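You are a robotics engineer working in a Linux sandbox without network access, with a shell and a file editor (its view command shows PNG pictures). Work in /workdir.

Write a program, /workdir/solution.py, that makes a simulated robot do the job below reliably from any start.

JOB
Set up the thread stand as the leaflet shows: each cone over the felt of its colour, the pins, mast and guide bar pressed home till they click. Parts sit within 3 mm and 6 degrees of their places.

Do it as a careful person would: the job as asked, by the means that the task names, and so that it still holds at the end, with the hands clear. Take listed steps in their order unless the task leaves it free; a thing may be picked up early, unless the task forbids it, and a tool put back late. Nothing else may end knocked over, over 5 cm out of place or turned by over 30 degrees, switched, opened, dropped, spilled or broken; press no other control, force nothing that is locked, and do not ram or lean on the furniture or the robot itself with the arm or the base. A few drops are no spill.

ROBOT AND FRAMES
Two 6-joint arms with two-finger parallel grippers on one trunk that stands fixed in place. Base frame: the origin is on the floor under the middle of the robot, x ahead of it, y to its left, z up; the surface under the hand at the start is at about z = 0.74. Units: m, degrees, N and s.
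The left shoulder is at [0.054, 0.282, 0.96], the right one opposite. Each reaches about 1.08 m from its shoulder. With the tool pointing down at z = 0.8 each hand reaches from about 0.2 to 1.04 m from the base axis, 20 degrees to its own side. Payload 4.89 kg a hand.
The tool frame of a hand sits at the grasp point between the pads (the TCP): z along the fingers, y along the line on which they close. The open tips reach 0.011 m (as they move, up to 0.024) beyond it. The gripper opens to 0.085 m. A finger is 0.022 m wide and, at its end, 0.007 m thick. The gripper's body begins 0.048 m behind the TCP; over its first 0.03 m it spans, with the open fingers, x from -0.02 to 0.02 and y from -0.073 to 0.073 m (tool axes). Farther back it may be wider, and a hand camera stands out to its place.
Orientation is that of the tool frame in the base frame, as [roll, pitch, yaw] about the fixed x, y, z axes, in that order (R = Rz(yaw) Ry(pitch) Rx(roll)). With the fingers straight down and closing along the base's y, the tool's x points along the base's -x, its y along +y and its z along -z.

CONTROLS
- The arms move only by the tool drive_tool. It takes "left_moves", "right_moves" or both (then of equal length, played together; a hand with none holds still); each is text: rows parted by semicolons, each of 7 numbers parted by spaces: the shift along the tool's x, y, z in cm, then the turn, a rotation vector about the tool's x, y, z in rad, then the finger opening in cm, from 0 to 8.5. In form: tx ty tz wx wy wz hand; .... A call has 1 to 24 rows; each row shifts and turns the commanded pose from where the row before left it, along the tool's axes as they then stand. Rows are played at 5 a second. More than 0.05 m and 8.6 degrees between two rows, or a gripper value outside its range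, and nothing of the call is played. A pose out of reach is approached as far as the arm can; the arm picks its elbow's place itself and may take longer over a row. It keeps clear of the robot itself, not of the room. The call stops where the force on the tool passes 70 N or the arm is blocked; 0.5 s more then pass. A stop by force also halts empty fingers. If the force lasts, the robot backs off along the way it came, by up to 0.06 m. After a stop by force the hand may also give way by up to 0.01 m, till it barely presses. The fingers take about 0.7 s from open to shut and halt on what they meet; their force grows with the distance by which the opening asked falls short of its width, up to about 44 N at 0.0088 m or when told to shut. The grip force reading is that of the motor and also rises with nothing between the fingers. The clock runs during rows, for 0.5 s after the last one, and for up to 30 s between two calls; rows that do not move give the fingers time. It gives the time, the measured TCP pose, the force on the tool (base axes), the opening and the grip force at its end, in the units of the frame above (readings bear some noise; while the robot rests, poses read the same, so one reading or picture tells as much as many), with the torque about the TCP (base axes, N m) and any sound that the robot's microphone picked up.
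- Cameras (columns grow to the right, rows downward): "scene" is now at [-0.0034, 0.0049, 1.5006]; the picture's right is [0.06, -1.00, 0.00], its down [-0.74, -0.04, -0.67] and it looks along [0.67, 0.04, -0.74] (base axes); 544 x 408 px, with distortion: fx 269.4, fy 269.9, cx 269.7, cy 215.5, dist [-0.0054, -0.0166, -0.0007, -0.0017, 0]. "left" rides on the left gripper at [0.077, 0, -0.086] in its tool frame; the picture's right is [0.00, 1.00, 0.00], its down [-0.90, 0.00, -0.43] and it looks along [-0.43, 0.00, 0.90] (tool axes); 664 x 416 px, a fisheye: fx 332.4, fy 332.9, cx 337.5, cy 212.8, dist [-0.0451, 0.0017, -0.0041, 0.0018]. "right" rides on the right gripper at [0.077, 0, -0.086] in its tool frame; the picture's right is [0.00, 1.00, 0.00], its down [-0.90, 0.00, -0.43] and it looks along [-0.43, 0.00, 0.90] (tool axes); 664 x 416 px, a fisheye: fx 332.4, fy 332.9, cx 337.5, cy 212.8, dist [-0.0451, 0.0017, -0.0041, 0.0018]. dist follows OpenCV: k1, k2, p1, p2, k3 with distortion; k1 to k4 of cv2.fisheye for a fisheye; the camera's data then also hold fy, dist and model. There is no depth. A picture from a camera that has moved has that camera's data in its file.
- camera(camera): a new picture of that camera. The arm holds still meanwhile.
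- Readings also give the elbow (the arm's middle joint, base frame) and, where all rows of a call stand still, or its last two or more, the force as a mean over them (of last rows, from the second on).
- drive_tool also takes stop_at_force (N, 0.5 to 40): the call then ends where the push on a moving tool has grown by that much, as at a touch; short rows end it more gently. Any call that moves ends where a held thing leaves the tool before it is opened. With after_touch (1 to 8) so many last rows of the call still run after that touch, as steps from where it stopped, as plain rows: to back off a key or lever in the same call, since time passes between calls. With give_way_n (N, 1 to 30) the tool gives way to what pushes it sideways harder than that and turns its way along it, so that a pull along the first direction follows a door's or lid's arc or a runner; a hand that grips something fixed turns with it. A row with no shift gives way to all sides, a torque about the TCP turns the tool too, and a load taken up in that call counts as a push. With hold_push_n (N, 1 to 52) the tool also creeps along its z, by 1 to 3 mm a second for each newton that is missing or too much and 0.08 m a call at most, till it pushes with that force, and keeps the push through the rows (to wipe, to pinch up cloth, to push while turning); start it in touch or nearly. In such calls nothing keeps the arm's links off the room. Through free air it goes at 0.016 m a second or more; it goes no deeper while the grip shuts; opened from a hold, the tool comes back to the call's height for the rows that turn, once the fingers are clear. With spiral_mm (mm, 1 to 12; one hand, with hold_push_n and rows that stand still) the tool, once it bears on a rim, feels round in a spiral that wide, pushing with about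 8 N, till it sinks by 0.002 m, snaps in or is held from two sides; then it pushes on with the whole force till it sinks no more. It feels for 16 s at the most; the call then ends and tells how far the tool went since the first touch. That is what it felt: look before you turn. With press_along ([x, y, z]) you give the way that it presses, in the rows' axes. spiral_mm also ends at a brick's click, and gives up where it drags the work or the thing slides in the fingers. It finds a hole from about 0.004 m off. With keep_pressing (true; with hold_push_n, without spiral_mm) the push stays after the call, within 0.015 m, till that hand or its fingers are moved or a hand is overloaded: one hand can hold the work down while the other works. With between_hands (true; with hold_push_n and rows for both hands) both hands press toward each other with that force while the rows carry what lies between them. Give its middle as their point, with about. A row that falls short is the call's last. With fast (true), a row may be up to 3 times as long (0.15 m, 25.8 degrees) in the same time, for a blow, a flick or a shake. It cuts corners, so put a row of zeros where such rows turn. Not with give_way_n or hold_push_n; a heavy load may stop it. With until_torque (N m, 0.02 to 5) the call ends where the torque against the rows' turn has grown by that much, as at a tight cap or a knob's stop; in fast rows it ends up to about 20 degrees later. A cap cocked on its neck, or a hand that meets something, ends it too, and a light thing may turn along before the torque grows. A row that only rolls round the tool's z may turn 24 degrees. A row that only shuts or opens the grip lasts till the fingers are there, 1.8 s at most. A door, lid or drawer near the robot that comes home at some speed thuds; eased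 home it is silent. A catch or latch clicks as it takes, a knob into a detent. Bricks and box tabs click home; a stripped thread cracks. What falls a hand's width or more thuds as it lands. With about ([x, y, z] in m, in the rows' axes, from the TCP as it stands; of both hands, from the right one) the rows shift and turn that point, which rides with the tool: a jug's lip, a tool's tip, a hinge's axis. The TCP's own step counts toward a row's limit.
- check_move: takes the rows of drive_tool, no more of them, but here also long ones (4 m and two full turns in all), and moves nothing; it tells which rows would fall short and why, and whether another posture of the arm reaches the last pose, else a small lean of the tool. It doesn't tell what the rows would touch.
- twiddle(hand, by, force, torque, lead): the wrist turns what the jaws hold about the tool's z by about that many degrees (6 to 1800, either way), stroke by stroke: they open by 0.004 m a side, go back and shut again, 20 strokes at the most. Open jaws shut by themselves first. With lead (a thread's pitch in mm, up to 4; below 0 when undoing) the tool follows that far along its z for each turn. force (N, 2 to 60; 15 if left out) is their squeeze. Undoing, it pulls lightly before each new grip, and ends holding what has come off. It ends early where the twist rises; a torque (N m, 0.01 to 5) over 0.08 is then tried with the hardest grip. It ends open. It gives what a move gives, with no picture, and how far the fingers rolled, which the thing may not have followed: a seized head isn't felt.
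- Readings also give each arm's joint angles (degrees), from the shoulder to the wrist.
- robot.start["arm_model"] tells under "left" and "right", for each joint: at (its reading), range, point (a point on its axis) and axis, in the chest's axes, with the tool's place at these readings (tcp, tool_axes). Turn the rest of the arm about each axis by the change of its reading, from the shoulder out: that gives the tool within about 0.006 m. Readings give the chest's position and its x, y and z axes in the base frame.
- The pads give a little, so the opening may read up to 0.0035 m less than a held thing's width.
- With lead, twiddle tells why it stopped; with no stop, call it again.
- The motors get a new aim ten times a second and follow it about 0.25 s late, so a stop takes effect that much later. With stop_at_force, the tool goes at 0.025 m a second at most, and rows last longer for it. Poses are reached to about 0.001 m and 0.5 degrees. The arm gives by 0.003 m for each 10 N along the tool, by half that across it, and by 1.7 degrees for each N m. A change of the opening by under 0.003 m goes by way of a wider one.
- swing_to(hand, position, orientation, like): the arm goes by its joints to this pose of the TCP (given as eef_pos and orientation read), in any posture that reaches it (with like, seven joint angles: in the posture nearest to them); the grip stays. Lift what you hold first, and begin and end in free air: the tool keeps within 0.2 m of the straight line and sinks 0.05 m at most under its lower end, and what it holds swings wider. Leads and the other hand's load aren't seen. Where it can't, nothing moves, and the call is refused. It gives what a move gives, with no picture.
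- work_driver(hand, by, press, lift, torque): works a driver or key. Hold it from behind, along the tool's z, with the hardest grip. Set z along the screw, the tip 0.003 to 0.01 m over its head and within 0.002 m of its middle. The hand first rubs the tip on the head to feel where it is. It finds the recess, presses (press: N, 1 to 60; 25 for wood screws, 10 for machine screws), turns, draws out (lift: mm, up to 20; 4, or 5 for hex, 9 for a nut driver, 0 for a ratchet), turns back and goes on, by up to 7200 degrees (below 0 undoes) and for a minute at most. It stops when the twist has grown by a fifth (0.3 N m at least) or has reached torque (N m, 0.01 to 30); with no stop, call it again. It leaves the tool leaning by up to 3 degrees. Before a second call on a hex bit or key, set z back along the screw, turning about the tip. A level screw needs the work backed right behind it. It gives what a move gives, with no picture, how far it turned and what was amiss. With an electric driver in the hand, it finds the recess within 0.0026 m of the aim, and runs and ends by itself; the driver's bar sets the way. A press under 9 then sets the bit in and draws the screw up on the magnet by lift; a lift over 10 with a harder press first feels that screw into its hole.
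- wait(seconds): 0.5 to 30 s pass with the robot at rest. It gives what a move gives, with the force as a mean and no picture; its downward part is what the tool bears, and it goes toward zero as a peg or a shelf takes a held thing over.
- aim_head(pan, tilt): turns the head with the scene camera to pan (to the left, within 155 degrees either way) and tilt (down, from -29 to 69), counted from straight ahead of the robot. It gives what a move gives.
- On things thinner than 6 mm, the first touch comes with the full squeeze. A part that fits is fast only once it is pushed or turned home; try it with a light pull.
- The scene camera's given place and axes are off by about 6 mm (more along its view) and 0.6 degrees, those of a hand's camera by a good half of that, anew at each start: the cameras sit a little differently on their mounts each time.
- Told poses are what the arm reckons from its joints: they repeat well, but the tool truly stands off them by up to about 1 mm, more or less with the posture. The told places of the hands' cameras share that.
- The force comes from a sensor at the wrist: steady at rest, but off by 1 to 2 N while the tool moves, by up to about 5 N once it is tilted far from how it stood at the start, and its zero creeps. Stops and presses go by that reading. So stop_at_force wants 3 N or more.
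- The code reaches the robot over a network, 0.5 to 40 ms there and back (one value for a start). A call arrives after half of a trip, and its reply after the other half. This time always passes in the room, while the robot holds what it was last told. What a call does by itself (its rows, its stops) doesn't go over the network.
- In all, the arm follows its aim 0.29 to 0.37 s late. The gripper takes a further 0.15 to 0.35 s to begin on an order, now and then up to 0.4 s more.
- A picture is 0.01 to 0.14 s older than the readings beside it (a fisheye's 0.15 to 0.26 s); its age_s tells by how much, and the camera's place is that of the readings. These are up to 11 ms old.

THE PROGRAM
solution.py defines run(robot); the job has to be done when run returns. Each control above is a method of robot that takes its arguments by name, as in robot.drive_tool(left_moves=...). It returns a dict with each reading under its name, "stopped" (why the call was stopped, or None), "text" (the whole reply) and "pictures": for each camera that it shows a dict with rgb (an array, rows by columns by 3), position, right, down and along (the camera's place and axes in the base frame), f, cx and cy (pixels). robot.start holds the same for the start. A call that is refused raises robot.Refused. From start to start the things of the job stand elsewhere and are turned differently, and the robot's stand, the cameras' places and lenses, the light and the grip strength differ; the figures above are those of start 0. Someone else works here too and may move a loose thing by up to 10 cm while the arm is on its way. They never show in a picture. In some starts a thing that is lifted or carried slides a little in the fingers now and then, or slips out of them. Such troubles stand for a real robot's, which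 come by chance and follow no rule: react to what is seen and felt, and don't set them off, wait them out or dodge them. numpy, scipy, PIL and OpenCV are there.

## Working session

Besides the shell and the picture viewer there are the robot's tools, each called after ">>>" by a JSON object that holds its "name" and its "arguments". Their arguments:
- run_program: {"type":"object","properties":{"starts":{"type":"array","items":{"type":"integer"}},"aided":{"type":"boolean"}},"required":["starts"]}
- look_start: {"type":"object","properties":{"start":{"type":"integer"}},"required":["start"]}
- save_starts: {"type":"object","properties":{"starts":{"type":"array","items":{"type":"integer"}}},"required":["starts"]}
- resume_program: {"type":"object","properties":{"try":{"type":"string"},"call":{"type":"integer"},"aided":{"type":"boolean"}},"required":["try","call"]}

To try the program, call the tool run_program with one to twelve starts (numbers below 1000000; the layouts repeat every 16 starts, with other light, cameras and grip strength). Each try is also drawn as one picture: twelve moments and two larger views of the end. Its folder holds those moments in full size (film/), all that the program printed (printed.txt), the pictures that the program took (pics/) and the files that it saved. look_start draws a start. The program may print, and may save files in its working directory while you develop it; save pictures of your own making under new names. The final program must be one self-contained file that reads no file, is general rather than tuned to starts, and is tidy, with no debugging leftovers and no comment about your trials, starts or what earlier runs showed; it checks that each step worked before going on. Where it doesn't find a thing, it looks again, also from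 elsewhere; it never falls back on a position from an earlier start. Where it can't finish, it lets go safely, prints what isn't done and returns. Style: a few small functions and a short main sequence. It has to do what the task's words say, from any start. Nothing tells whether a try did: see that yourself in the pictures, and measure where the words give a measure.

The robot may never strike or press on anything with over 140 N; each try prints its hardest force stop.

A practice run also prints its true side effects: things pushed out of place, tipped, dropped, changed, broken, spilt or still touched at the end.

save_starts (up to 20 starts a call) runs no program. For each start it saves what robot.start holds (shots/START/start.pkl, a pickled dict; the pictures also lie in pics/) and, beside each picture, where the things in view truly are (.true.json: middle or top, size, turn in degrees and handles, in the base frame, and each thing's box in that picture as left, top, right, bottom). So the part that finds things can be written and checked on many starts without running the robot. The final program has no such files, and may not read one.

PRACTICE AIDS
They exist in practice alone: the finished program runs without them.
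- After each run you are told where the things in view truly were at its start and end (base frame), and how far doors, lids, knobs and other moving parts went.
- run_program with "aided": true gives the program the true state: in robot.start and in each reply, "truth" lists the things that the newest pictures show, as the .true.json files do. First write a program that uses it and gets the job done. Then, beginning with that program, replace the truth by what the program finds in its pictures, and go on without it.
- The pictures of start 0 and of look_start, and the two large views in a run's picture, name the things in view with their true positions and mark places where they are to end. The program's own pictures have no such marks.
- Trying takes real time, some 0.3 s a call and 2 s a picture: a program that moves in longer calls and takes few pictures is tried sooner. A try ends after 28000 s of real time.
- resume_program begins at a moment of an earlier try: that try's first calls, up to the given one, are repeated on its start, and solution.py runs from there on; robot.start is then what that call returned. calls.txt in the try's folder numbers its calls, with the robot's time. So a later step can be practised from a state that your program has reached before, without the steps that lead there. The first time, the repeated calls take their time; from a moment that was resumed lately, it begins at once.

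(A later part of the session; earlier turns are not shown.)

```bash
cd /workdir && cat src/c_arm.py && cat src/z_debug.py src/z_exp.py
```

```text
# ---------------------------------------------------------------- arms

FINGERS_DOWN = turn("y", 180)
OVER_LOOSE_PARTS = TABLE + 0.08


def row(start, end, opening):
    step = inv(start) @ end
    return " ".join(f"{v:.5f}" for v in [*step[:3, 3] * 100, *rotvec_of(step), opening * 100])


def between(start, end, step):
    """Evenly spaced poses after start, up to end."""
    twist = rotvec_of(inv(start) @ end)
    count = int(max(apart(start, end) / step, np.linalg.norm(twist) / 0.14)) + 1
    return [shifted(start @ frame(rotvec=twist * part), (end - start)[:3, 3] * part)
            for part in np.arange(1, count + 1) / count]


def box_distance(points, boxes):
    """The least distance of points from (middle, half size) boxes; below 0 inside."""
    over = np.abs(points[:, None] - boxes[:, 0]) - boxes[:, 1]
    distance = np.linalg.norm(np.maximum(over, 0), axis=2) + np.minimum(over.max(2), 0)
    return distance.min(initial=1.0)


class Arm:
    """One arm with its gripper, its camera and the part that it holds."""

    def __init__(self, robot, name):
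        self.robot, self.name = robot, name
        self.side = 1 if name == "left" else -1
        self.axis = np.array([0.06, 0.42 * self.side, 0.96])
        self.rest = frame((0.36, 0.42 * self.side, 1.05)) @ FINGERS_DOWN
        self.correction = np.eye(4)
        self.opening = 0.085
        self.part = self.grip = None
        self.heard = ""
        self.note(robot.start)
        self.aim = self.pose

    def note(self, reply):
        angles = Rotation.from_euler("xyz", reply[self.name + "_orientation"], degrees=True)
        self.pose = frame(reply[self.name + "_eef_pos"], angles.as_rotvec())
        self.gap = reply[self.name + "_finger_gap"]
        self.force = np.array(reply[self.name + "_force"])
        self.heard += str(reply.get("heard", ""))

    def bearing(self, point):
        """The direction (degrees) in which the arm points with its wrist at that point."""
        x, y = point[:2] - self.axis[:2]
        aside = np.arcsin(min(0.134 / np.hypot(x, y), 1))
        return np.degrees(np.arctan2(y, x) + self.side * aside)

    def posture(self, tool):
        """For a pose of the tool: the reach to spare, the wrist's roll, points in the links."""
        wrist = apply(tool, (0, 0, -0.242))
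        out, across = turn("z", self.bearing(wrist))[:3, :2].T
        link = np.cross(tool[:3, 2], across)
        square = np.linalg.norm(link)
        link /= square
        root = wrist - 0.1 * link
        span = np.hypot((root - self.axis) @ out, root[2] - self.axis[2])
        roll = np.degrees(np.arctan2(link @ tool[:3, 1], -link @ tool[:3, 0]))
        spare = min(0.811 - span, span - 0.2, square - 0.4, (166 - abs(roll)) / 500,
                    self.side * tool[1, 3] + 0.3)
        knuckle = root + self.side * 0.127 * across
        return spare, roll, np.array([apply(tool, (0, 0, -0.18)), wrist, root, knuckle])

    def clearance(self, tool, opening, cloud):
        """How far the hand and the wrist stay from the points, the table and the room's sides."""
        boxes = hand_boxes(opening)
        links, bottoms = self.posture(tool)[2], box_bottoms(tool, boxes)
        near = cloud[(cloud[:, 2] > bottoms.min() - 0.03)
                     & (np.linalg.norm(cloud - tool[:3, 3], axis=1) < 0.4)]
        return min(box_distance(apply(inv(tool), near), boxes), bottoms[:3].min() - TABLE,
                   np.linalg.norm(near[:, None] - links, axis=2).min(initial=1.0) - 0.065,
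                   links[:, 2].min() - 0.065 - TABLE,
                   max(0.56, abs(tool[1, 3]) + 0.03) - np.abs(links[:3, 1]).max())

    def load_clearance(self, tool, cloud):
        """How far a held part stays from the points."""
        if not self.part:
            return 1.0
        box = np.array([[MIDDLES[self.part.kind], np.ptp(CORNERS[self.part.kind], axis=0) / 2]])
        return box_distance(apply(inv(tool @ self.grip), cloud), box)

    def drive(self, poses, step=0.04, still=0, **options):
        """Go through the poses in straight lines; gives why the move stopped, or None."""
        path = [self.aim]
        for pose in poses:
            path += between(path[-1], pose, step)
        path += path[-1:] * still
        rows = [row(a, b, self.opening) for a, b in zip(path, path[1:])]
        for first in range(0, len(rows), 24):
            moves = {self.name + "_moves": ";".join(rows[first:first + 24])}
            try:
                reply = self.robot.drive_tool(**moves, **options)
            except self.robot.Refused as refusal:
                raise Trouble(f"a move was refused: {refusal}") from refusal
            self.note(reply)
            log_drive(self, reply, options)  #D
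            if reply["stopped"]:
                break
        short = (path[-1] - self.pose)[:3, 3]
        arrived = not reply["stopped"] and np.linalg.norm(short) < 0.0015
        self.aim = shifted(self.pose, short * 0.7 * arrived)
        self.check_hold()
        return reply["stopped"]

    def check_hold(self):
        if self.part and self.gap < 0.003:
            raise Trouble(f"the {self.forget().kind} slipped out of the fingers")

    def forget(self):
        """Note that the held part is no longer in the hand; gives that part."""
        part, self.part = self.part, None
        part.last = apply(self.pose @ self.grip, MIDDLES[part.kind])
        return part

    def move(self, poses, step=0.04):
        """A move through free air, which nothing should stop."""
        stopped = self.drive(poses, step)
        if stopped:
            raise Trouble(stopped)

    def set_fingers(self, opening):
        self.opening = opening
        self.drive([], still=1)

    def angles(self, tool):
        """The tool's lean (a level rotation vector) and its heading within the wrist's range."""
        axis = np.cross(-UP, tool[:3, 2])
        lean = axis * np.arccos(np.clip(-tool[2, 2], -1, 1)) / (np.linalg.norm(axis) + 1e-12)
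        heading = yaw_of(frame(rotvec=-lean) @ tool @ FINGERS_DOWN)
        ahead = self.bearing(apply(tool, (0, 0, -0.242))) - self.posture(tool)[1]
        return np.array([*lean, ahead + (heading - ahead + 180) % 360 - 180])

    def route(self, goal, height, inward):
        """Poses up to a height, over (drawn in toward the shoulder) and down to the goal."""
        def above(pose):
            out = turn("z", self.bearing(pose[:3, 3]))[:3, 0]
            return shifted(pose, UP * max(height - pose[2, 3], 0) - out * inward)
        start, end = above(self.pose), above(goal)
        first, last = self.angles(start), self.angles(end)
        swing = np.linalg.norm((last - first) * [1, 1, 1, np.pi / 180])
        count = int(max(apart(start, end) / 0.04, swing / 0.13)) + 1
        over = []
        for part in np.arange(1, count + 1) / count:
            *lean, heading = first + (last - first) * part
            place = (start + (end - start) * part)[:3, 3]
            over.append(frame(place, lean) @ turn("z", heading) @ FINGERS_DOWN)
        return between(self.pose, start, 0.03) + over + between(end, goal, 0.03)

    def cloud(self):
        """Points on the hand and on what it holds."""
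        points = box_pieces(hand_boxes(self.gap))
        if self.part:
            points.append(apply(self.grip, CORNERS[self.part.kind]))
        return apply(self.pose, np.vstack(points))

    def overhang(self, tool):
        """How far the hand or the held part hangs under the TCP."""
        bottom = box_bottoms(tool, hand_boxes(self.gap)).min()
        if self.part:
            bottom = min(bottom, apply(tool @ self.grip, CORNERS[self.part.kind])[:, 2].min())
        return tool[2, 3] - bottom

    def travel(self, goal, cloud):
        """Go to a pose by the shortest route that keeps well clear of everything."""
        def cost(route, limit):
            total = sum(apart(a, b) for a, b in zip([self.pose] + route, route))
            for pose in route:
                total += 200 * max(-self.posture(pose)[0], 0)
            for pose in route:
                if total > limit:
                    break
                gap = min(self.clearance(pose, max(self.opening, self.gap), cloud),
                          self.load_clearance(pose, cloud))
                total += 2000 * max(0.025 - gap, 0) ** 2
            return total

        best, least = None, np.inf
        lowest = max(self.pose[2, 3], goal[2, 3])
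        if apart(self.pose, goal) > 0.04:
            lowest = max(lowest, OVER_LOOSE_PARTS + max(map(self.overhang, (self.pose, goal))))
        for inward in (0, 0.04, 0.1):
            for height in np.arange(lowest, max(lowest + 0.01, 1.13), 0.025):
                route = self.route(goal, height, inward)
                total = cost(route, least)
                if total < least:
                    best, least = route, total
        log("travel", self.name, goal[:3, 3].round(3), f"cost {least:.2f} top {max(p[2, 3] for p in best):.3f}")  #D
        self.move(best, 0.045)
        if apart(self.pose, goal) > 0.01:
            raise Trouble(f"the {self.name} hand did not get to its place")

    def look(self):
        """A picture from the hand, with the gripper marked as hidden."""
        self.note(self.robot.wait(seconds=0.5))
        self.check_hold()
        reply = self.robot.camera(camera=self.name)
        view = View(reply["pictures"][self.name], self.correction)
        fingers = box_pieces(hand_boxes(self.gap)[[0, 3, 4, 5, 6, 7, 8]])
        view.hide(placed(self.pose, [(None, fingers)]))
        log_view(self, reply, view)  #D
        return view



# ---- development logging (stripped from the final program)
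import pickle, time
NAMES={'thread stand base':'base','black cone holder':'holder','blue spool cap':'cap','spool pin':'pin','flat mast':'mast','orange guide bar':'bar','wooden pin block':'block',**{c+' thread cone':c+' cone' for c in FELTS}}
DBG=dict(truth=[],clock=0,calls=0,views=[])
np.set_printoptions(precision=4,suppress=True,linewidth=200)
class Logged:
    def __init__(s,r): s.r=r; s.start=r.start; s.Refused=r.Refused
    def __getattr__(s,n):
        def f(**k):
            rep=getattr(s.r,n)(**k); DBG['calls']+=1; DBG['clock']=rep.get('clock',DBG['clock'])
            if n=='camera': DBG['truth']=rep.get('truth') or []
            return rep
        return f
    def save(s): pickle.dump(DBG['views'],open('views.pkl','wb'))
def log(*a):
    if DBG.get('offline'): return print(*a)
    with open('log.txt','a') as f: print(f"[{DBG['calls']} {DBG['clock']:.0f}s]",*a,file=f)
def nearest_truth(kind,pose):
    c=apply(pose,MIDDLES[kind])
    T=[o for o in DBG['truth'] if NAMES.get(o['name'])==kind]
    if not T: return None,None
    o=min(T,key=lambda o:np.linalg.norm(c-o['centre'])); return o,(c-o['centre'])*1000
def log_thing(tag,thing,score,pose=None):
    if DBG.get("quiet"): return
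    pose=pose if pose is not None else (thing.pose if thing.known else None)
    if pose is None: return log(tag,thing.kind,f'{score:.2f} unknown')
    o,e=nearest_truth(thing.kind,pose)
    s=f" err {e.round(1)} yaw {(yaw_of(pose)-o['yaw']+90)%180-90:.1f} tilt {o['tilt']}" if o else ''
    log(tag,thing.kind,f'{score:.2f}',pose[:3,3].round(4),f'{yaw_of(pose):.1f}'+s)
def log_grip(tag,arm,part,pose=None,goal=None):
    now=arm.pose@arm.grip; s=f'gap {arm.gap} F {arm.force}'
    if pose is not None:
        d=inv(arm.pose)@pose@inv(arm.grip); s+=f' shift {(arm.pose[:3,:3].T@(pose-now)[:3,3]*1000).round(1)} rot {np.degrees(rotvec_of(d)).round(1)}'
        o,e=nearest_truth(part.kind,pose)
        if o: s+=f" err(tool) {(arm.pose[:3,:3].T@e).round(1)} prior err {(arm.pose[:3,:3].T@nearest_truth(part.kind,now)[1]).round(1)} tilt {o['tilt']} vs {tilt_of(pose):.1f}"
    if goal is not None: s+=f' off {((now-goal)[:3,3]*1000).round(1)}'
    log(tag,part.kind,s,arm.heard)
def log_drive(arm,reply,options):
    if reply.get('heard') or (reply['stopped'] and not options) or 'spiral_mm' in options:
        log('  drive',arm.name,arm.pose[:3,3].round(3),'gap',arm.gap,'heard',reply.get('heard'),'|',(reply['stopped'] or '')[:150],reply.get(f'the {arm.name} tool went since the first touch',''))
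def log_view(arm,reply,view):
    DBG['views'].append(dict(n=DBG['calls'],cam=arm.name if arm else 'scene',truth=DBG['truth'],lens={k:v for k,v in view.lens.items() if k!='rgb'},cam_pose=view.pose,
        pose=arm and arm.pose,gap=arm and arm.gap,kind=arm and arm.part and arm.part.kind,fallen=DBG.get('fallen'),grip=arm and arm.grip))
    pickle.dump(DBG['views'],open('views.pkl','wb'))
def log_all(view):
    log('truth',[(NAMES.get(o['name'],o['name']),o['centre'],o['tilt']) for o in DBG['truth']])
def log_guess(c,pose,middle,share,merit):
    log("   guess", round(c, 2), f"tilt {tilt_of(pose):.0f}", apply(pose, middle).round(4), pose[:3, 2].round(2), f"share {share:.2f} merit {merit:.2f}")
def log_study(world,part,point,poses,under):
    if DBG.get('offline'): return
    DBG.setdefault('studies',[]).append(dict(n=DBG['calls'],kind=part.kind,point=point,index=world.parts.index(part),state=snapshot(world)))
    pickle.dump(DBG['studies'],open('studies.pkl','wb'))
def snapshot(world):
    return [(t.place,t.carrier.kind if t.carrier else None,t.home) for t in [world.leaflet,world.base,world.block]+world.parts]
def steps(): return SEATS
EXPERIMENT=dict(drops=3,kinds=('pin','mast','bar'),quick=True)
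_ga=Logged.__getattr__
def _getattr(s,n):
    f=_ga(s,n)
    def g(**k):
        w=DBG.get('world'); arm=w and w.busy_arm()
        if n=='drive_tool' and DBG.get('due') and arm and len(k)==1 and list(k.values())[0].count(';')>=6:
            key=list(k)[0]; rows=k[key].split(';'); DBG['due']=False
            i=int(DBG['rng'].integers(1,len(rows))); rows=(rows+['0 0 0 0 0 0 0']*3)[:i+3][:24]
            rows=rows[:i]+[r.rsplit(' ',1)[0]+f' {arm.gap*100+1.5:.2f}' for r in rows[i:]]
            f(**{key:';'.join(rows)}); rep=dict(f(**{key:'0 0 0 0 0 0 0'})); rep['stopped']='test drop'
            log('DROP',arm.part.kind,'row',i,'of',k[key].count(';')+1); return rep
        return f(**k)
    return g
Logged.__getattr__=_getattr
def tip_bar(world,seat):
    arm=world.busy_arm() or fetch(world,'bar',seat)
    if not arm: return False
    others=cKDTree(world.cloud()[:,:2]); spots=np.array([(x,y*arm.side) for x in np.arange(.6,.8,.04) for y in np.arange(0,.36,.04)])
    spot=spots[np.argmax(others.query(spots)[0])]
    for z in np.arange(0.1,0.3,0.01):
        tool=frame((*spot,TABLE+z))@turn('z',arm.bearing(spot))@turn('y',-DBG['rng'].choice([70,88]))@turn('z',90)@FINGERS_DOWN
        if strain(arm,tool,0.03,0.06,world.cloud())<5: break
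    world.go(arm,tool); arm.forget(); arm.set_fingers(0.06); arm.move([arm.pose@frame((0,0,-0.06))]); arm.move([raised(arm.pose,0.1)]); log('DROP bar'); return True
def drop_test(world):
    rng=DBG['rng']; DBG['world']=world
    w=np.array([1.]*12+[2.5,2.5])
    if EXPERIMENT['kinds']: w=np.array([float(family(k) in EXPERIMENT['kinds']) for k,_ in SEATS])
    due=set(rng.choice(14,EXPERIMENT['drops'],replace=False,p=w/w.sum())); bad=[]
    if EXPERIMENT['kinds']==('pin','mast','bar'): due={int(rng.integers(3)),12,13}
    for i,(kind,seat) in enumerate(SEATS):
        if any(np.linalg.norm((seat-b)[:2,3])<0.01 for b in bad): continue
        if EXPERIMENT.get('quick') and i not in due: continue
        if EXPERIMENT.get('quick') and i==13:
            log('=====',kind,i); persist(3,tip_bar,world,seat); due.discard(13)
        DBG['due']=i in due; t=DBG['clock']; ok=False; lost=0
        if i in due: log('=====',kind,i)
        for n in range(10):
            try: ok=fit(world,kind,seat)
            except Trouble as trouble:
                log('TROUBLE',trouble); lost+='nowhere' in str(trouble)
            if ok or lost or DBG['clock']-t>600: break
        if i in due or n or not ok or i==13:
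            log('RESULT',kind,i,'dropped' if i in due else 'plain',ok,n+1,f"{DBG['clock']-t:.0f}s"); print(kind,'ok' if ok else 'FAILED')
        if not ok:
            bad.append(seat); persist(2,finish,world)
            for p in world.parts:
                if p.kind==kind and not p.known: p.home=True
    persist(2,finish,world); log_all(world.overview())
_run=run
def run(robot):
    if EXPERIMENT['drops']:
        DBG['rng']=np.random.default_rng(int(robot.start['pictures']['scene']['rgb'].sum())+EXPERIMENT.get('seed',0)); DBG['experiment']=drop_test
    _run(robot)
```

```bash
cd /workdir && cat src/d_world.py
```

```text
# ---------------------------------------------------------------- the table and what is on it

LOOSE = ["bar"] + [colour + " cone" for colour in FELTS] + ["cap"] * 3 + ["holder"] * 3
TILTS = {"base": (0,), "block": (0,), "pin": (94.5, 106, 80), "mast": (90.65,), "bar": (0, 90, 180),
         "holder": (0, 112, 180), "cone": (0, 94, 180), "cap": (0, 123, 180)}
LOOKOUTS = [np.array([x, y, TABLE]) for x in (0.45, 0.75) for y in (-0.38, 0, 0.38)]


@dataclass(eq=False)
class Thing:
    """A thing; its place is given on its carrier (base or block), if it has one."""
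    kind: str
    place: np.ndarray = None
    carrier: "Thing" = None
    last: np.ndarray = None    # where it was lost
    home: bool = False

    @property
    def pose(self):
        return self.carrier.pose @ self.place if self.carrier else self.place

    @property
    def known(self):
        return self.place is not None and (not self.carrier or self.carrier.known)

    def layers(self):
        return placed(self.pose, LOOKS[self.kind])

    def lose(self):
        self.last, self.place, self.carrier = apply(self.pose, MIDDLES[self.kind]), None, None


def resting(kind, tilts=None):
    """The poses in which a thing may rest on the table, at the origin."""
    sizes, poses = np.ptp(CORNERS[kind], axis=0), []
    for tilt in tilts or TILTS[family(kind)]:
        if tilt % 180 == 0 and sizes[0] == sizes[1]:
            yaws = [0]
        else:
            yaws = range(0, 360, 5 if sizes.max() > 0.1 else 20)
        poses += [turn("z", yaw) @ turn("x", tilt) @ turn("z", spin)
                  for yaw in yaws for spin in ((0, 90) if kind == "mast" else (0,))]
    return [on_table(kind, pose) for pose in poses]


def on_table(kind, pose):
    return raised(pose, TABLE - apply(pose, CORNERS[kind])[:, 2].min())


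def hinge_of(pose):
    """The heading of the level axis about which a pose is tilted."""
    return np.degrees(np.arctan2(pose[0, 2], -pose[1, 2]))


def lying_flat(kind, pose):
    """The exact pose of a rod that lies on the bare table; None if it lies otherwise."""
    spin = 90 * (kind == "mast" and abs(pose[2, 0]) > 0.7)
    flat = turn("z", hinge_of(pose)) @ turn("x", TILTS[kind][0]) @ turn("z", spin)
    flat = on_table(kind, shifted(flat, apply(pose, MIDDLES[kind]) - apply(flat, MIDDLES[kind])))
    ends = [(0, 0, 0), 2 * MIDDLES[kind]]
    return flat if np.abs(apply(pose, ends) - apply(flat, ends)).max() < 0.007 else None


class World:
    """The robot and what it knows of the things."""

    def __init__(self, robot):
        self.robot = robot
        self.arms = [Arm(robot, "left"), Arm(robot, "right")]
        self.head_correction = np.eye(4)
        self.leaflet, self.base, self.block = Thing("leaflet"), Thing("base"), Thing("block")
        self.parts = [Thing(kind) for kind in LOOSE]
        self.parts += [Thing(kind, place, self.block) for kind, place in RACK]

    def things(self, but=()):
        return [thing for thing in [self.leaflet, self.base, self.block] + self.parts
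                if thing.known and thing not in but and thing.carrier not in but]

    def cloud(self, but=()):
        return np.vstack([apply(thing.pose, CORNERS[thing.kind]) for thing in self.things(but)])

    def other(self, arm):
        return self.arms[arm is self.arms[0]]

    def headroom(self, points):
        """How far the points stay over the table, the base and the block."""
        heights = points[:, 2] - TABLE
        for carrier in (self.base, self.block):
            if carrier.known:
                size = CORNERS[carrier.kind].max(0)
                over = np.abs(apply(inv(carrier.pose), points)[:, :2]) < size[:2] - 0.002
                heights = heights - size[2] * over.all(1)
        return heights.min()

    def carried(self, carrier):
        """The layers of a thing with all that is on it, in its own frame."""
        layers = LOOKS[carrier.kind]
        for part in self.parts:
            if part.carrier is carrier:
                layers = layers + placed(part.place, LOOKS[part.kind])
        return layers

    def busy_arm(self):
        return next((arm for arm in self.arms if arm.part), None)

    def arm_for(self, point):
        """The hand that looks at a point: the one that holds a part, or else the nearer one."""
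        return self.busy_arm() or self.arms[int(point[1] < 0)]

    def go(self, arm, goal):
        """Move one hand, with the other one out of its way."""
        self.park(but=arm)
        arm.travel(goal, self.cloud())

    def park(self, but=None):
        for arm in self.arms:
            if arm is not but and apart(arm.pose, arm.rest) > 0.02:
                arm.travel(arm.rest, self.cloud())

    def overview(self):
        reply = self.robot.camera(camera="scene")
        view = View(reply["pictures"]["scene"], self.head_correction)
        log_view(None, reply, view)  #D
        return view

    def look_over(self, arm, point, heading, lowest):
        """A picture from the lowest clear pose over a point, drawn in till it is in reach."""
        cloud, bearing = self.cloud(), arm.bearing(point)
        for inward in np.arange(0, 0.4, 0.02):
            for height in np.arange(lowest, 1.1, 0.02):
                tool = (frame((*point[:2], height)) @ turn("z", bearing) @ frame((-inward, 0, 0))
                        @ turn("z", heading) @ FINGERS_DOWN)
                gap = min(arm.clearance(tool, arm.opening, cloud), arm.load_clearance(tool, cloud))
                if arm.posture(tool)[0] > 0 and gap > 0.03:
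                    self.go(arm, tool)
                    return arm.look()
        raise Trouble("there is no clear place to look from")

    def spot(self, view, thing, tilts=None):
        """Where a picture may show a thing, as (score, pose), best first; others are left out."""
        def allowed(point, margin):
            reach = min(np.linalg.norm(point[:2] - arm.axis[:2]) for arm in self.arms)
            if point[0] < 0.36 - margin or abs(point[1]) > 0.6 + margin or reach > 1.05 + margin:
                return False
            if thing.kind in RODS and np.linalg.norm(point - view.pose[:3, 3]) > 0.48 + margin:
                return False
            foot = view.project([*point[:2], TABLE])
            return margin > 0 or cv2.pointPolygonTest(sheet, tuple(foot), False) < 0

        corners = view.project(apply(self.leaflet.pose, CORNERS["leaflet"]))
        sheet = cv2.convexHull(np.float32(corners))
        hidden, colour = view.hidden.copy(), main_colour(thing.kind)
        self.hide_others(view, thing)
        finds = search(view, self.carried(thing), resting(thing.kind, tilts), allowed, colour)
        view.hidden = hidden
        return finds

    def hide_others(self, view, thing, but=()):
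        """Leave out of a picture the known parts, and what else has the colour of a thing."""
        colour = main_colour(thing.kind)
        for other in self.things(but=[thing, self.leaflet, *but]):
            view.hide([layer for layer in other.layers()
                       if layer[0] == colour or other in self.parts])
        if thing.kind in RODS:
            view.hide(placed(self.leaflet.pose @ frame((-0.012, 0, 0)), LOOKS["leaflet"]))
            for slab in filter(lambda slab: slab.known, (self.base, self.block)):
                layers = LOOKS[slab.kind]
                pose = refine([view], layers, slab.pose, (3, 3, 0.5, 0.05, 0.05, 1), (5, 3))[0]
                view.explain(pose, layers)


def main_colour(kind):
    """The colour by which a thing is picked out."""
    if kind in RODS:
        return "shiny"
    colours = [colour for colour, _ in LOOKS[kind] if colour]
    return colours[1] if kind == "base" or family(kind) == "cone" else colours[0]


def find_leaflet(view):
    layers, slope = LOOKS["leaflet"], turn("y", LEAFLET_LEAN - 90)
    finds = [match([view], layers, frame((x, y, TABLE)) @ turn("z", yaw) @ slope, (0, 0, 0), 0.09)
             for x in (0.93, 1.05) for y in (-0.15, 0, 0.15) for yaw in range(-16, 17, 4)]
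    pose = max(finds, key=lambda find: find[0])[1]
    return refine([view], layers, pose, (20, 20, 0.1, 0.05, 0.05, 5))[0]


def survey(world, view):
    """Place all the things that a picture of the whole table shows."""
    loose = [world.base, world.block] + [part for part in world.parts if not part.carrier]
    for thing in loose:
        thing.place = None
    world.leaflet.place = find_leaflet(view)
    for thing in loose:
        score, thing.place = (world.spot(view, thing, tilts=(0,)) + [(0, None)])[0]
        log_thing("survey", thing, score)  #D


def measure_carrier(world, view, thing, anywhere=False):
    """Fit the base or the block in a hand's picture; gives its pose there, or None."""
    marks = LOOKS[thing.kind]
    marks = marks + [(None, shape) for _, shape in world.carried(thing)[len(marks):]]
    pose, share = refine([view], marks, thing.pose, (4, 4, 0.7, 0.05, 0.05, 3), (4, 3, 3))
    if share < 0.7 and anywhere:
        starts = [thing.pose] + [start for _, start in world.spot(view, thing)[:1]]
        pose, share = best_fit([view], marks, starts, (8, 8, 2, 0.05, 0.05, 4), (14, 8, 4, 3, 3))
    if share >= 0.6:
        thing.place = raised(pose, TABLE - pose[2, 3])
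    log_thing("carrier", thing, share, pose)  #D
    return pose if share >= 0.6 else None


def inspect_carrier(world, thing, pose):
    """Measure the base or the block from high over a pose; True if it is found."""
    thing.place = pose
    for _ in range(3):
        point = thing.pose[:3, 3]
        arm = world.arm_for(point)
        crosswise = yaw_of(thing.pose) + 90 * (thing is world.base) - arm.bearing(point)
        view = world.look_over(arm, point, (crosswise + 90) % 180 - 90, 0.98)
        if measure_carrier(world, view, thing, anywhere=True) is None:
            break
        if np.linalg.norm(thing.pose[:3, 3] - point) < 0.03:
            return True
    thing.lose()
    return False


def sockets(world, kind, point):
    """The poses in which a part may sit on the base or in the block near a point."""
    poses = [carrier.pose @ place for carrier, places in ((world.base, SEATS), (world.block, RACK))
             for name, place in places if name == kind and carrier.known]
    return [pose for pose in poses if np.linalg.norm(pose[:2, 3] - point[:2]) < 0.08]


def foot_first(views, pose):
    """The mast's pose, end over end if the other end has the thicker collar."""
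    def collar(end):
        line = apply(raised(end, 0.004), np.outer(np.linspace(0.005, 0.025, 41), UP))
        widths = []
        for view in views:
            pixels = view.project(line)
            level = view.sample(view.rgb.mean(2), pixels)
            if not view.sample(view.hidden, pixels, 1).any():
                widths.append(ramp(level / np.percentile(level, 60), 0.75, 0.25).sum() / 2)
        log("collar", np.round(widths, 1))  #D
        return np.mean(widths or [5.2])

    return max(pose, pose @ frame(2 * MIDDLES["mast"]) @ turn("x", 180), key=collar)


def examine(world, part, point, views):
    """How well the pictures show a part near a point, and its pose."""
    poses = [shifted(pose, (point - apply(pose, MIDDLES[part.kind])) * (1 - UP))
             for pose in resting(part.kind)] + sockets(world, part.kind, point)
    under = [other for other in world.things() if other.carrier and other.kind != part.kind
             and np.linalg.norm(other.pose[:2, 3] - point[:2]) < 0.02]
    for view in views:
        world.hide_others(view, part, but=under)
    merit, pose = recognise(views, part.kind, poses, world.headroom)
    log_thing(f"study tilt {tilt_of(pose):.0f}", part, merit, pose)  #D
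    if tilt_of(pose) < 5:
        pose = frame(pose[:3, 3]) @ turn("z", yaw_of(pose))
    elif part.kind == "mast" and tilt_of(pose) > 60:
        pose = foot_first(views, pose)
    return merit, pose


def study(world, part, point):
    """Look at a point from three sides; gives how well the part shows there, and its pose.

    A rod may have rolled or bounced, so round where it was lost the search goes wider.
    """
    arm = world.arm_for(point)
    arm.opening = 0.085
    tops = [apply(pose, CORNERS[part.kind])[:, 2].max() for pose in sockets(world, part.kind, point)]
    lowest = max([0.85] + tops) + 0.04
    views = [world.look_over(arm, point, heading, lowest) for heading in (-110, 0, 110)]
    log_study(world, part, point, None, None)  #D
    best = examine(world, part, point, views)
    for yaw in range(0, 360, 60) if part.kind in RODS and point is part.last else ():
        if best[0] < 0.85:
            aside = examine(world, part, point + 0.055 * turn("z", yaw)[:3, 0], views)
            best = max(best, aside, key=lambda find: find[0])
    return best


def clues(world, thing):
    """Where a thing may be, picture by picture: over where it was lost, then all over the table."""
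    def spotted(view):
        return [pose for _, pose in world.spot(view, thing)[:2]]

    near = LOOKOUTS[1] if thing.last is None else thing.last
    for point in [near, None] + sorted(LOOKOUTS, key=lambda point: np.linalg.norm(point - near)):
        if point is None:
            world.park()
            yield spotted(world.overview())
        else:
            yield spotted(world.look_over(world.arm_for(point), point, 0, 1.0))


def find_part(world, part):
    """Study where a part was lost and where pictures hint at it; the longer, the less is asked."""
    studied = [] if part.last is None else [part.last]
    finds = [(0, None)] + [study(world, part, point) for point in studied]
    rounds = clues(world, part)
    for needed in (0.95, 0.8, 0.65, 0.6, 0.55, 0.5, 0.5, 0.5, 0.5):
        merit, pose = max(finds, key=lambda find: find[0])
        if merit > needed:
            part.place = pose
            return
        for pose in next(rounds, []):
            point = apply(pose, MIDDLES[part.kind])
            log_thing(f"spotted tilt {tilt_of(pose):.0f}", part, 0, pose)  #D
            if finds[-1][0] < 0.95 and all(np.linalg.norm((point - seen)[:2]) > 0.02 for seen in studied):
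                studied.append(point)
                finds.append(study(world, part, point))


def find(world, thing):
    """Look for a thing whose place isn't known."""
    if thing in world.parts:
        find_part(world, thing)
    else:
        any(inspect_carrier(world, thing, pose) for poses in clues(world, thing) for pose in poses)
    if not thing.known:
        raise Trouble(f"the {thing.kind} is nowhere to be seen")


def locate(world, carrier):
    """Measure the base or the block afresh, wherever it has got to."""
    if not (carrier.known and inspect_carrier(world, carrier, carrier.pose)):
        find(world, carrier)


def calibrate(world, arm):
    """Find how the hand's camera sits on its mount, from the base seen at several wrist turns."""
    layers, sights = LOOKS["base"], []
    for heading, lowest in ((0, 0.97), (-80, 0.87), (0, 0.87), (80, 0.87)):
        view = world.look_over(arm, world.base.pose[:3, 3], heading, lowest)
        if measure_carrier(world, view, world.base, anywhere=True) is None:
            raise Trouble("the base is not where it was")
        pose = refine([view], layers, world.base.pose, (4, 4, 4, 1, 1, 2), (4, 3, 3))[0]
        points, *edges = find_edges(view, placed(pose, layers), 3)
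        sights.append((view, apply(inv(pose), points), *edges))

    def unpack(amounts):
        mount = frame(amounts[:3] * 0.003, amounts[3:6] * 0.006)
        x, y, yaw = amounts[6:] * 0.05
        return mount, world.base.pose @ frame((x, y, 0), (0, 0, yaw))

    def misses(amounts):
        mount, base = unpack(amounts)
        rows = [amounts]
        for view, *edges, weights in sights:
            view.pose = view.told @ mount
            rows.append(edge_misses(view, base, *edges) * weights)
        return np.concatenate(rows)

    fit = least_squares(misses, np.zeros(9), loss="soft_l1", f_scale=0.5)
    log("calibration", arm.name, (fit.x[:3] * 3).round(2), np.degrees(fit.x[3:6] * 0.006).round(2), np.percentile(np.abs(fit.fun), [50, 80, 95]).round(2))  #D
    if np.percentile(np.abs(fit.fun), 80) > 1.0:
        raise Trouble("the base moved between the pictures")
    arm.correction, world.base.place = unpack(fit.x)


def correct_head(world, view):
    """Set the head camera's pose right by the base, whose place the hands have measured."""
    layers = LOOKS["base"]
    score, pose = match([view], layers, world.base.pose, (0, 0, 0), 0.045)
    seen = refine([view], layers, pose, (5, 5, 0.1, 0.05, 0.05, 1), (3, 2, 2))[0]
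    rays = [p[:3, 3] - view.pose[:3, 3] for p in (seen, world.base.pose)]
    twist = np.cross(*[ray / np.linalg.norm(ray) for ray in rays])
    if score > 0.4 and np.linalg.norm(twist) < 0.04:
        world.head_correction = world.head_correction @ frame(rotvec=twist @ view.pose[:3, :3])
        view.pose = view.told @ world.head_correction


def prepare(world):
    """Clear the view, find the things and calibrate the three cameras."""
    world.robot.aim_head(pan=0, tilt=46)
    for arm in world.arms:
        if apart(arm.pose, arm.rest) > 0.02:
            arm.move([raised(arm.pose, max(1.05 - arm.pose[2, 3], 0)), arm.rest])
    survey(world, world.overview())
    for carrier in (world.base, world.block):
        if not carrier.known:
            find(world, carrier)
    for arm in world.arms:
        calibrate(world, arm)
    world.park()
    view = world.overview()
    correct_head(world, view)
    survey(world, view)
    locate(world, world.block)
    for thing in [world.base] + world.parts:
        if not thing.known:
            find(world, thing)
    return True
```

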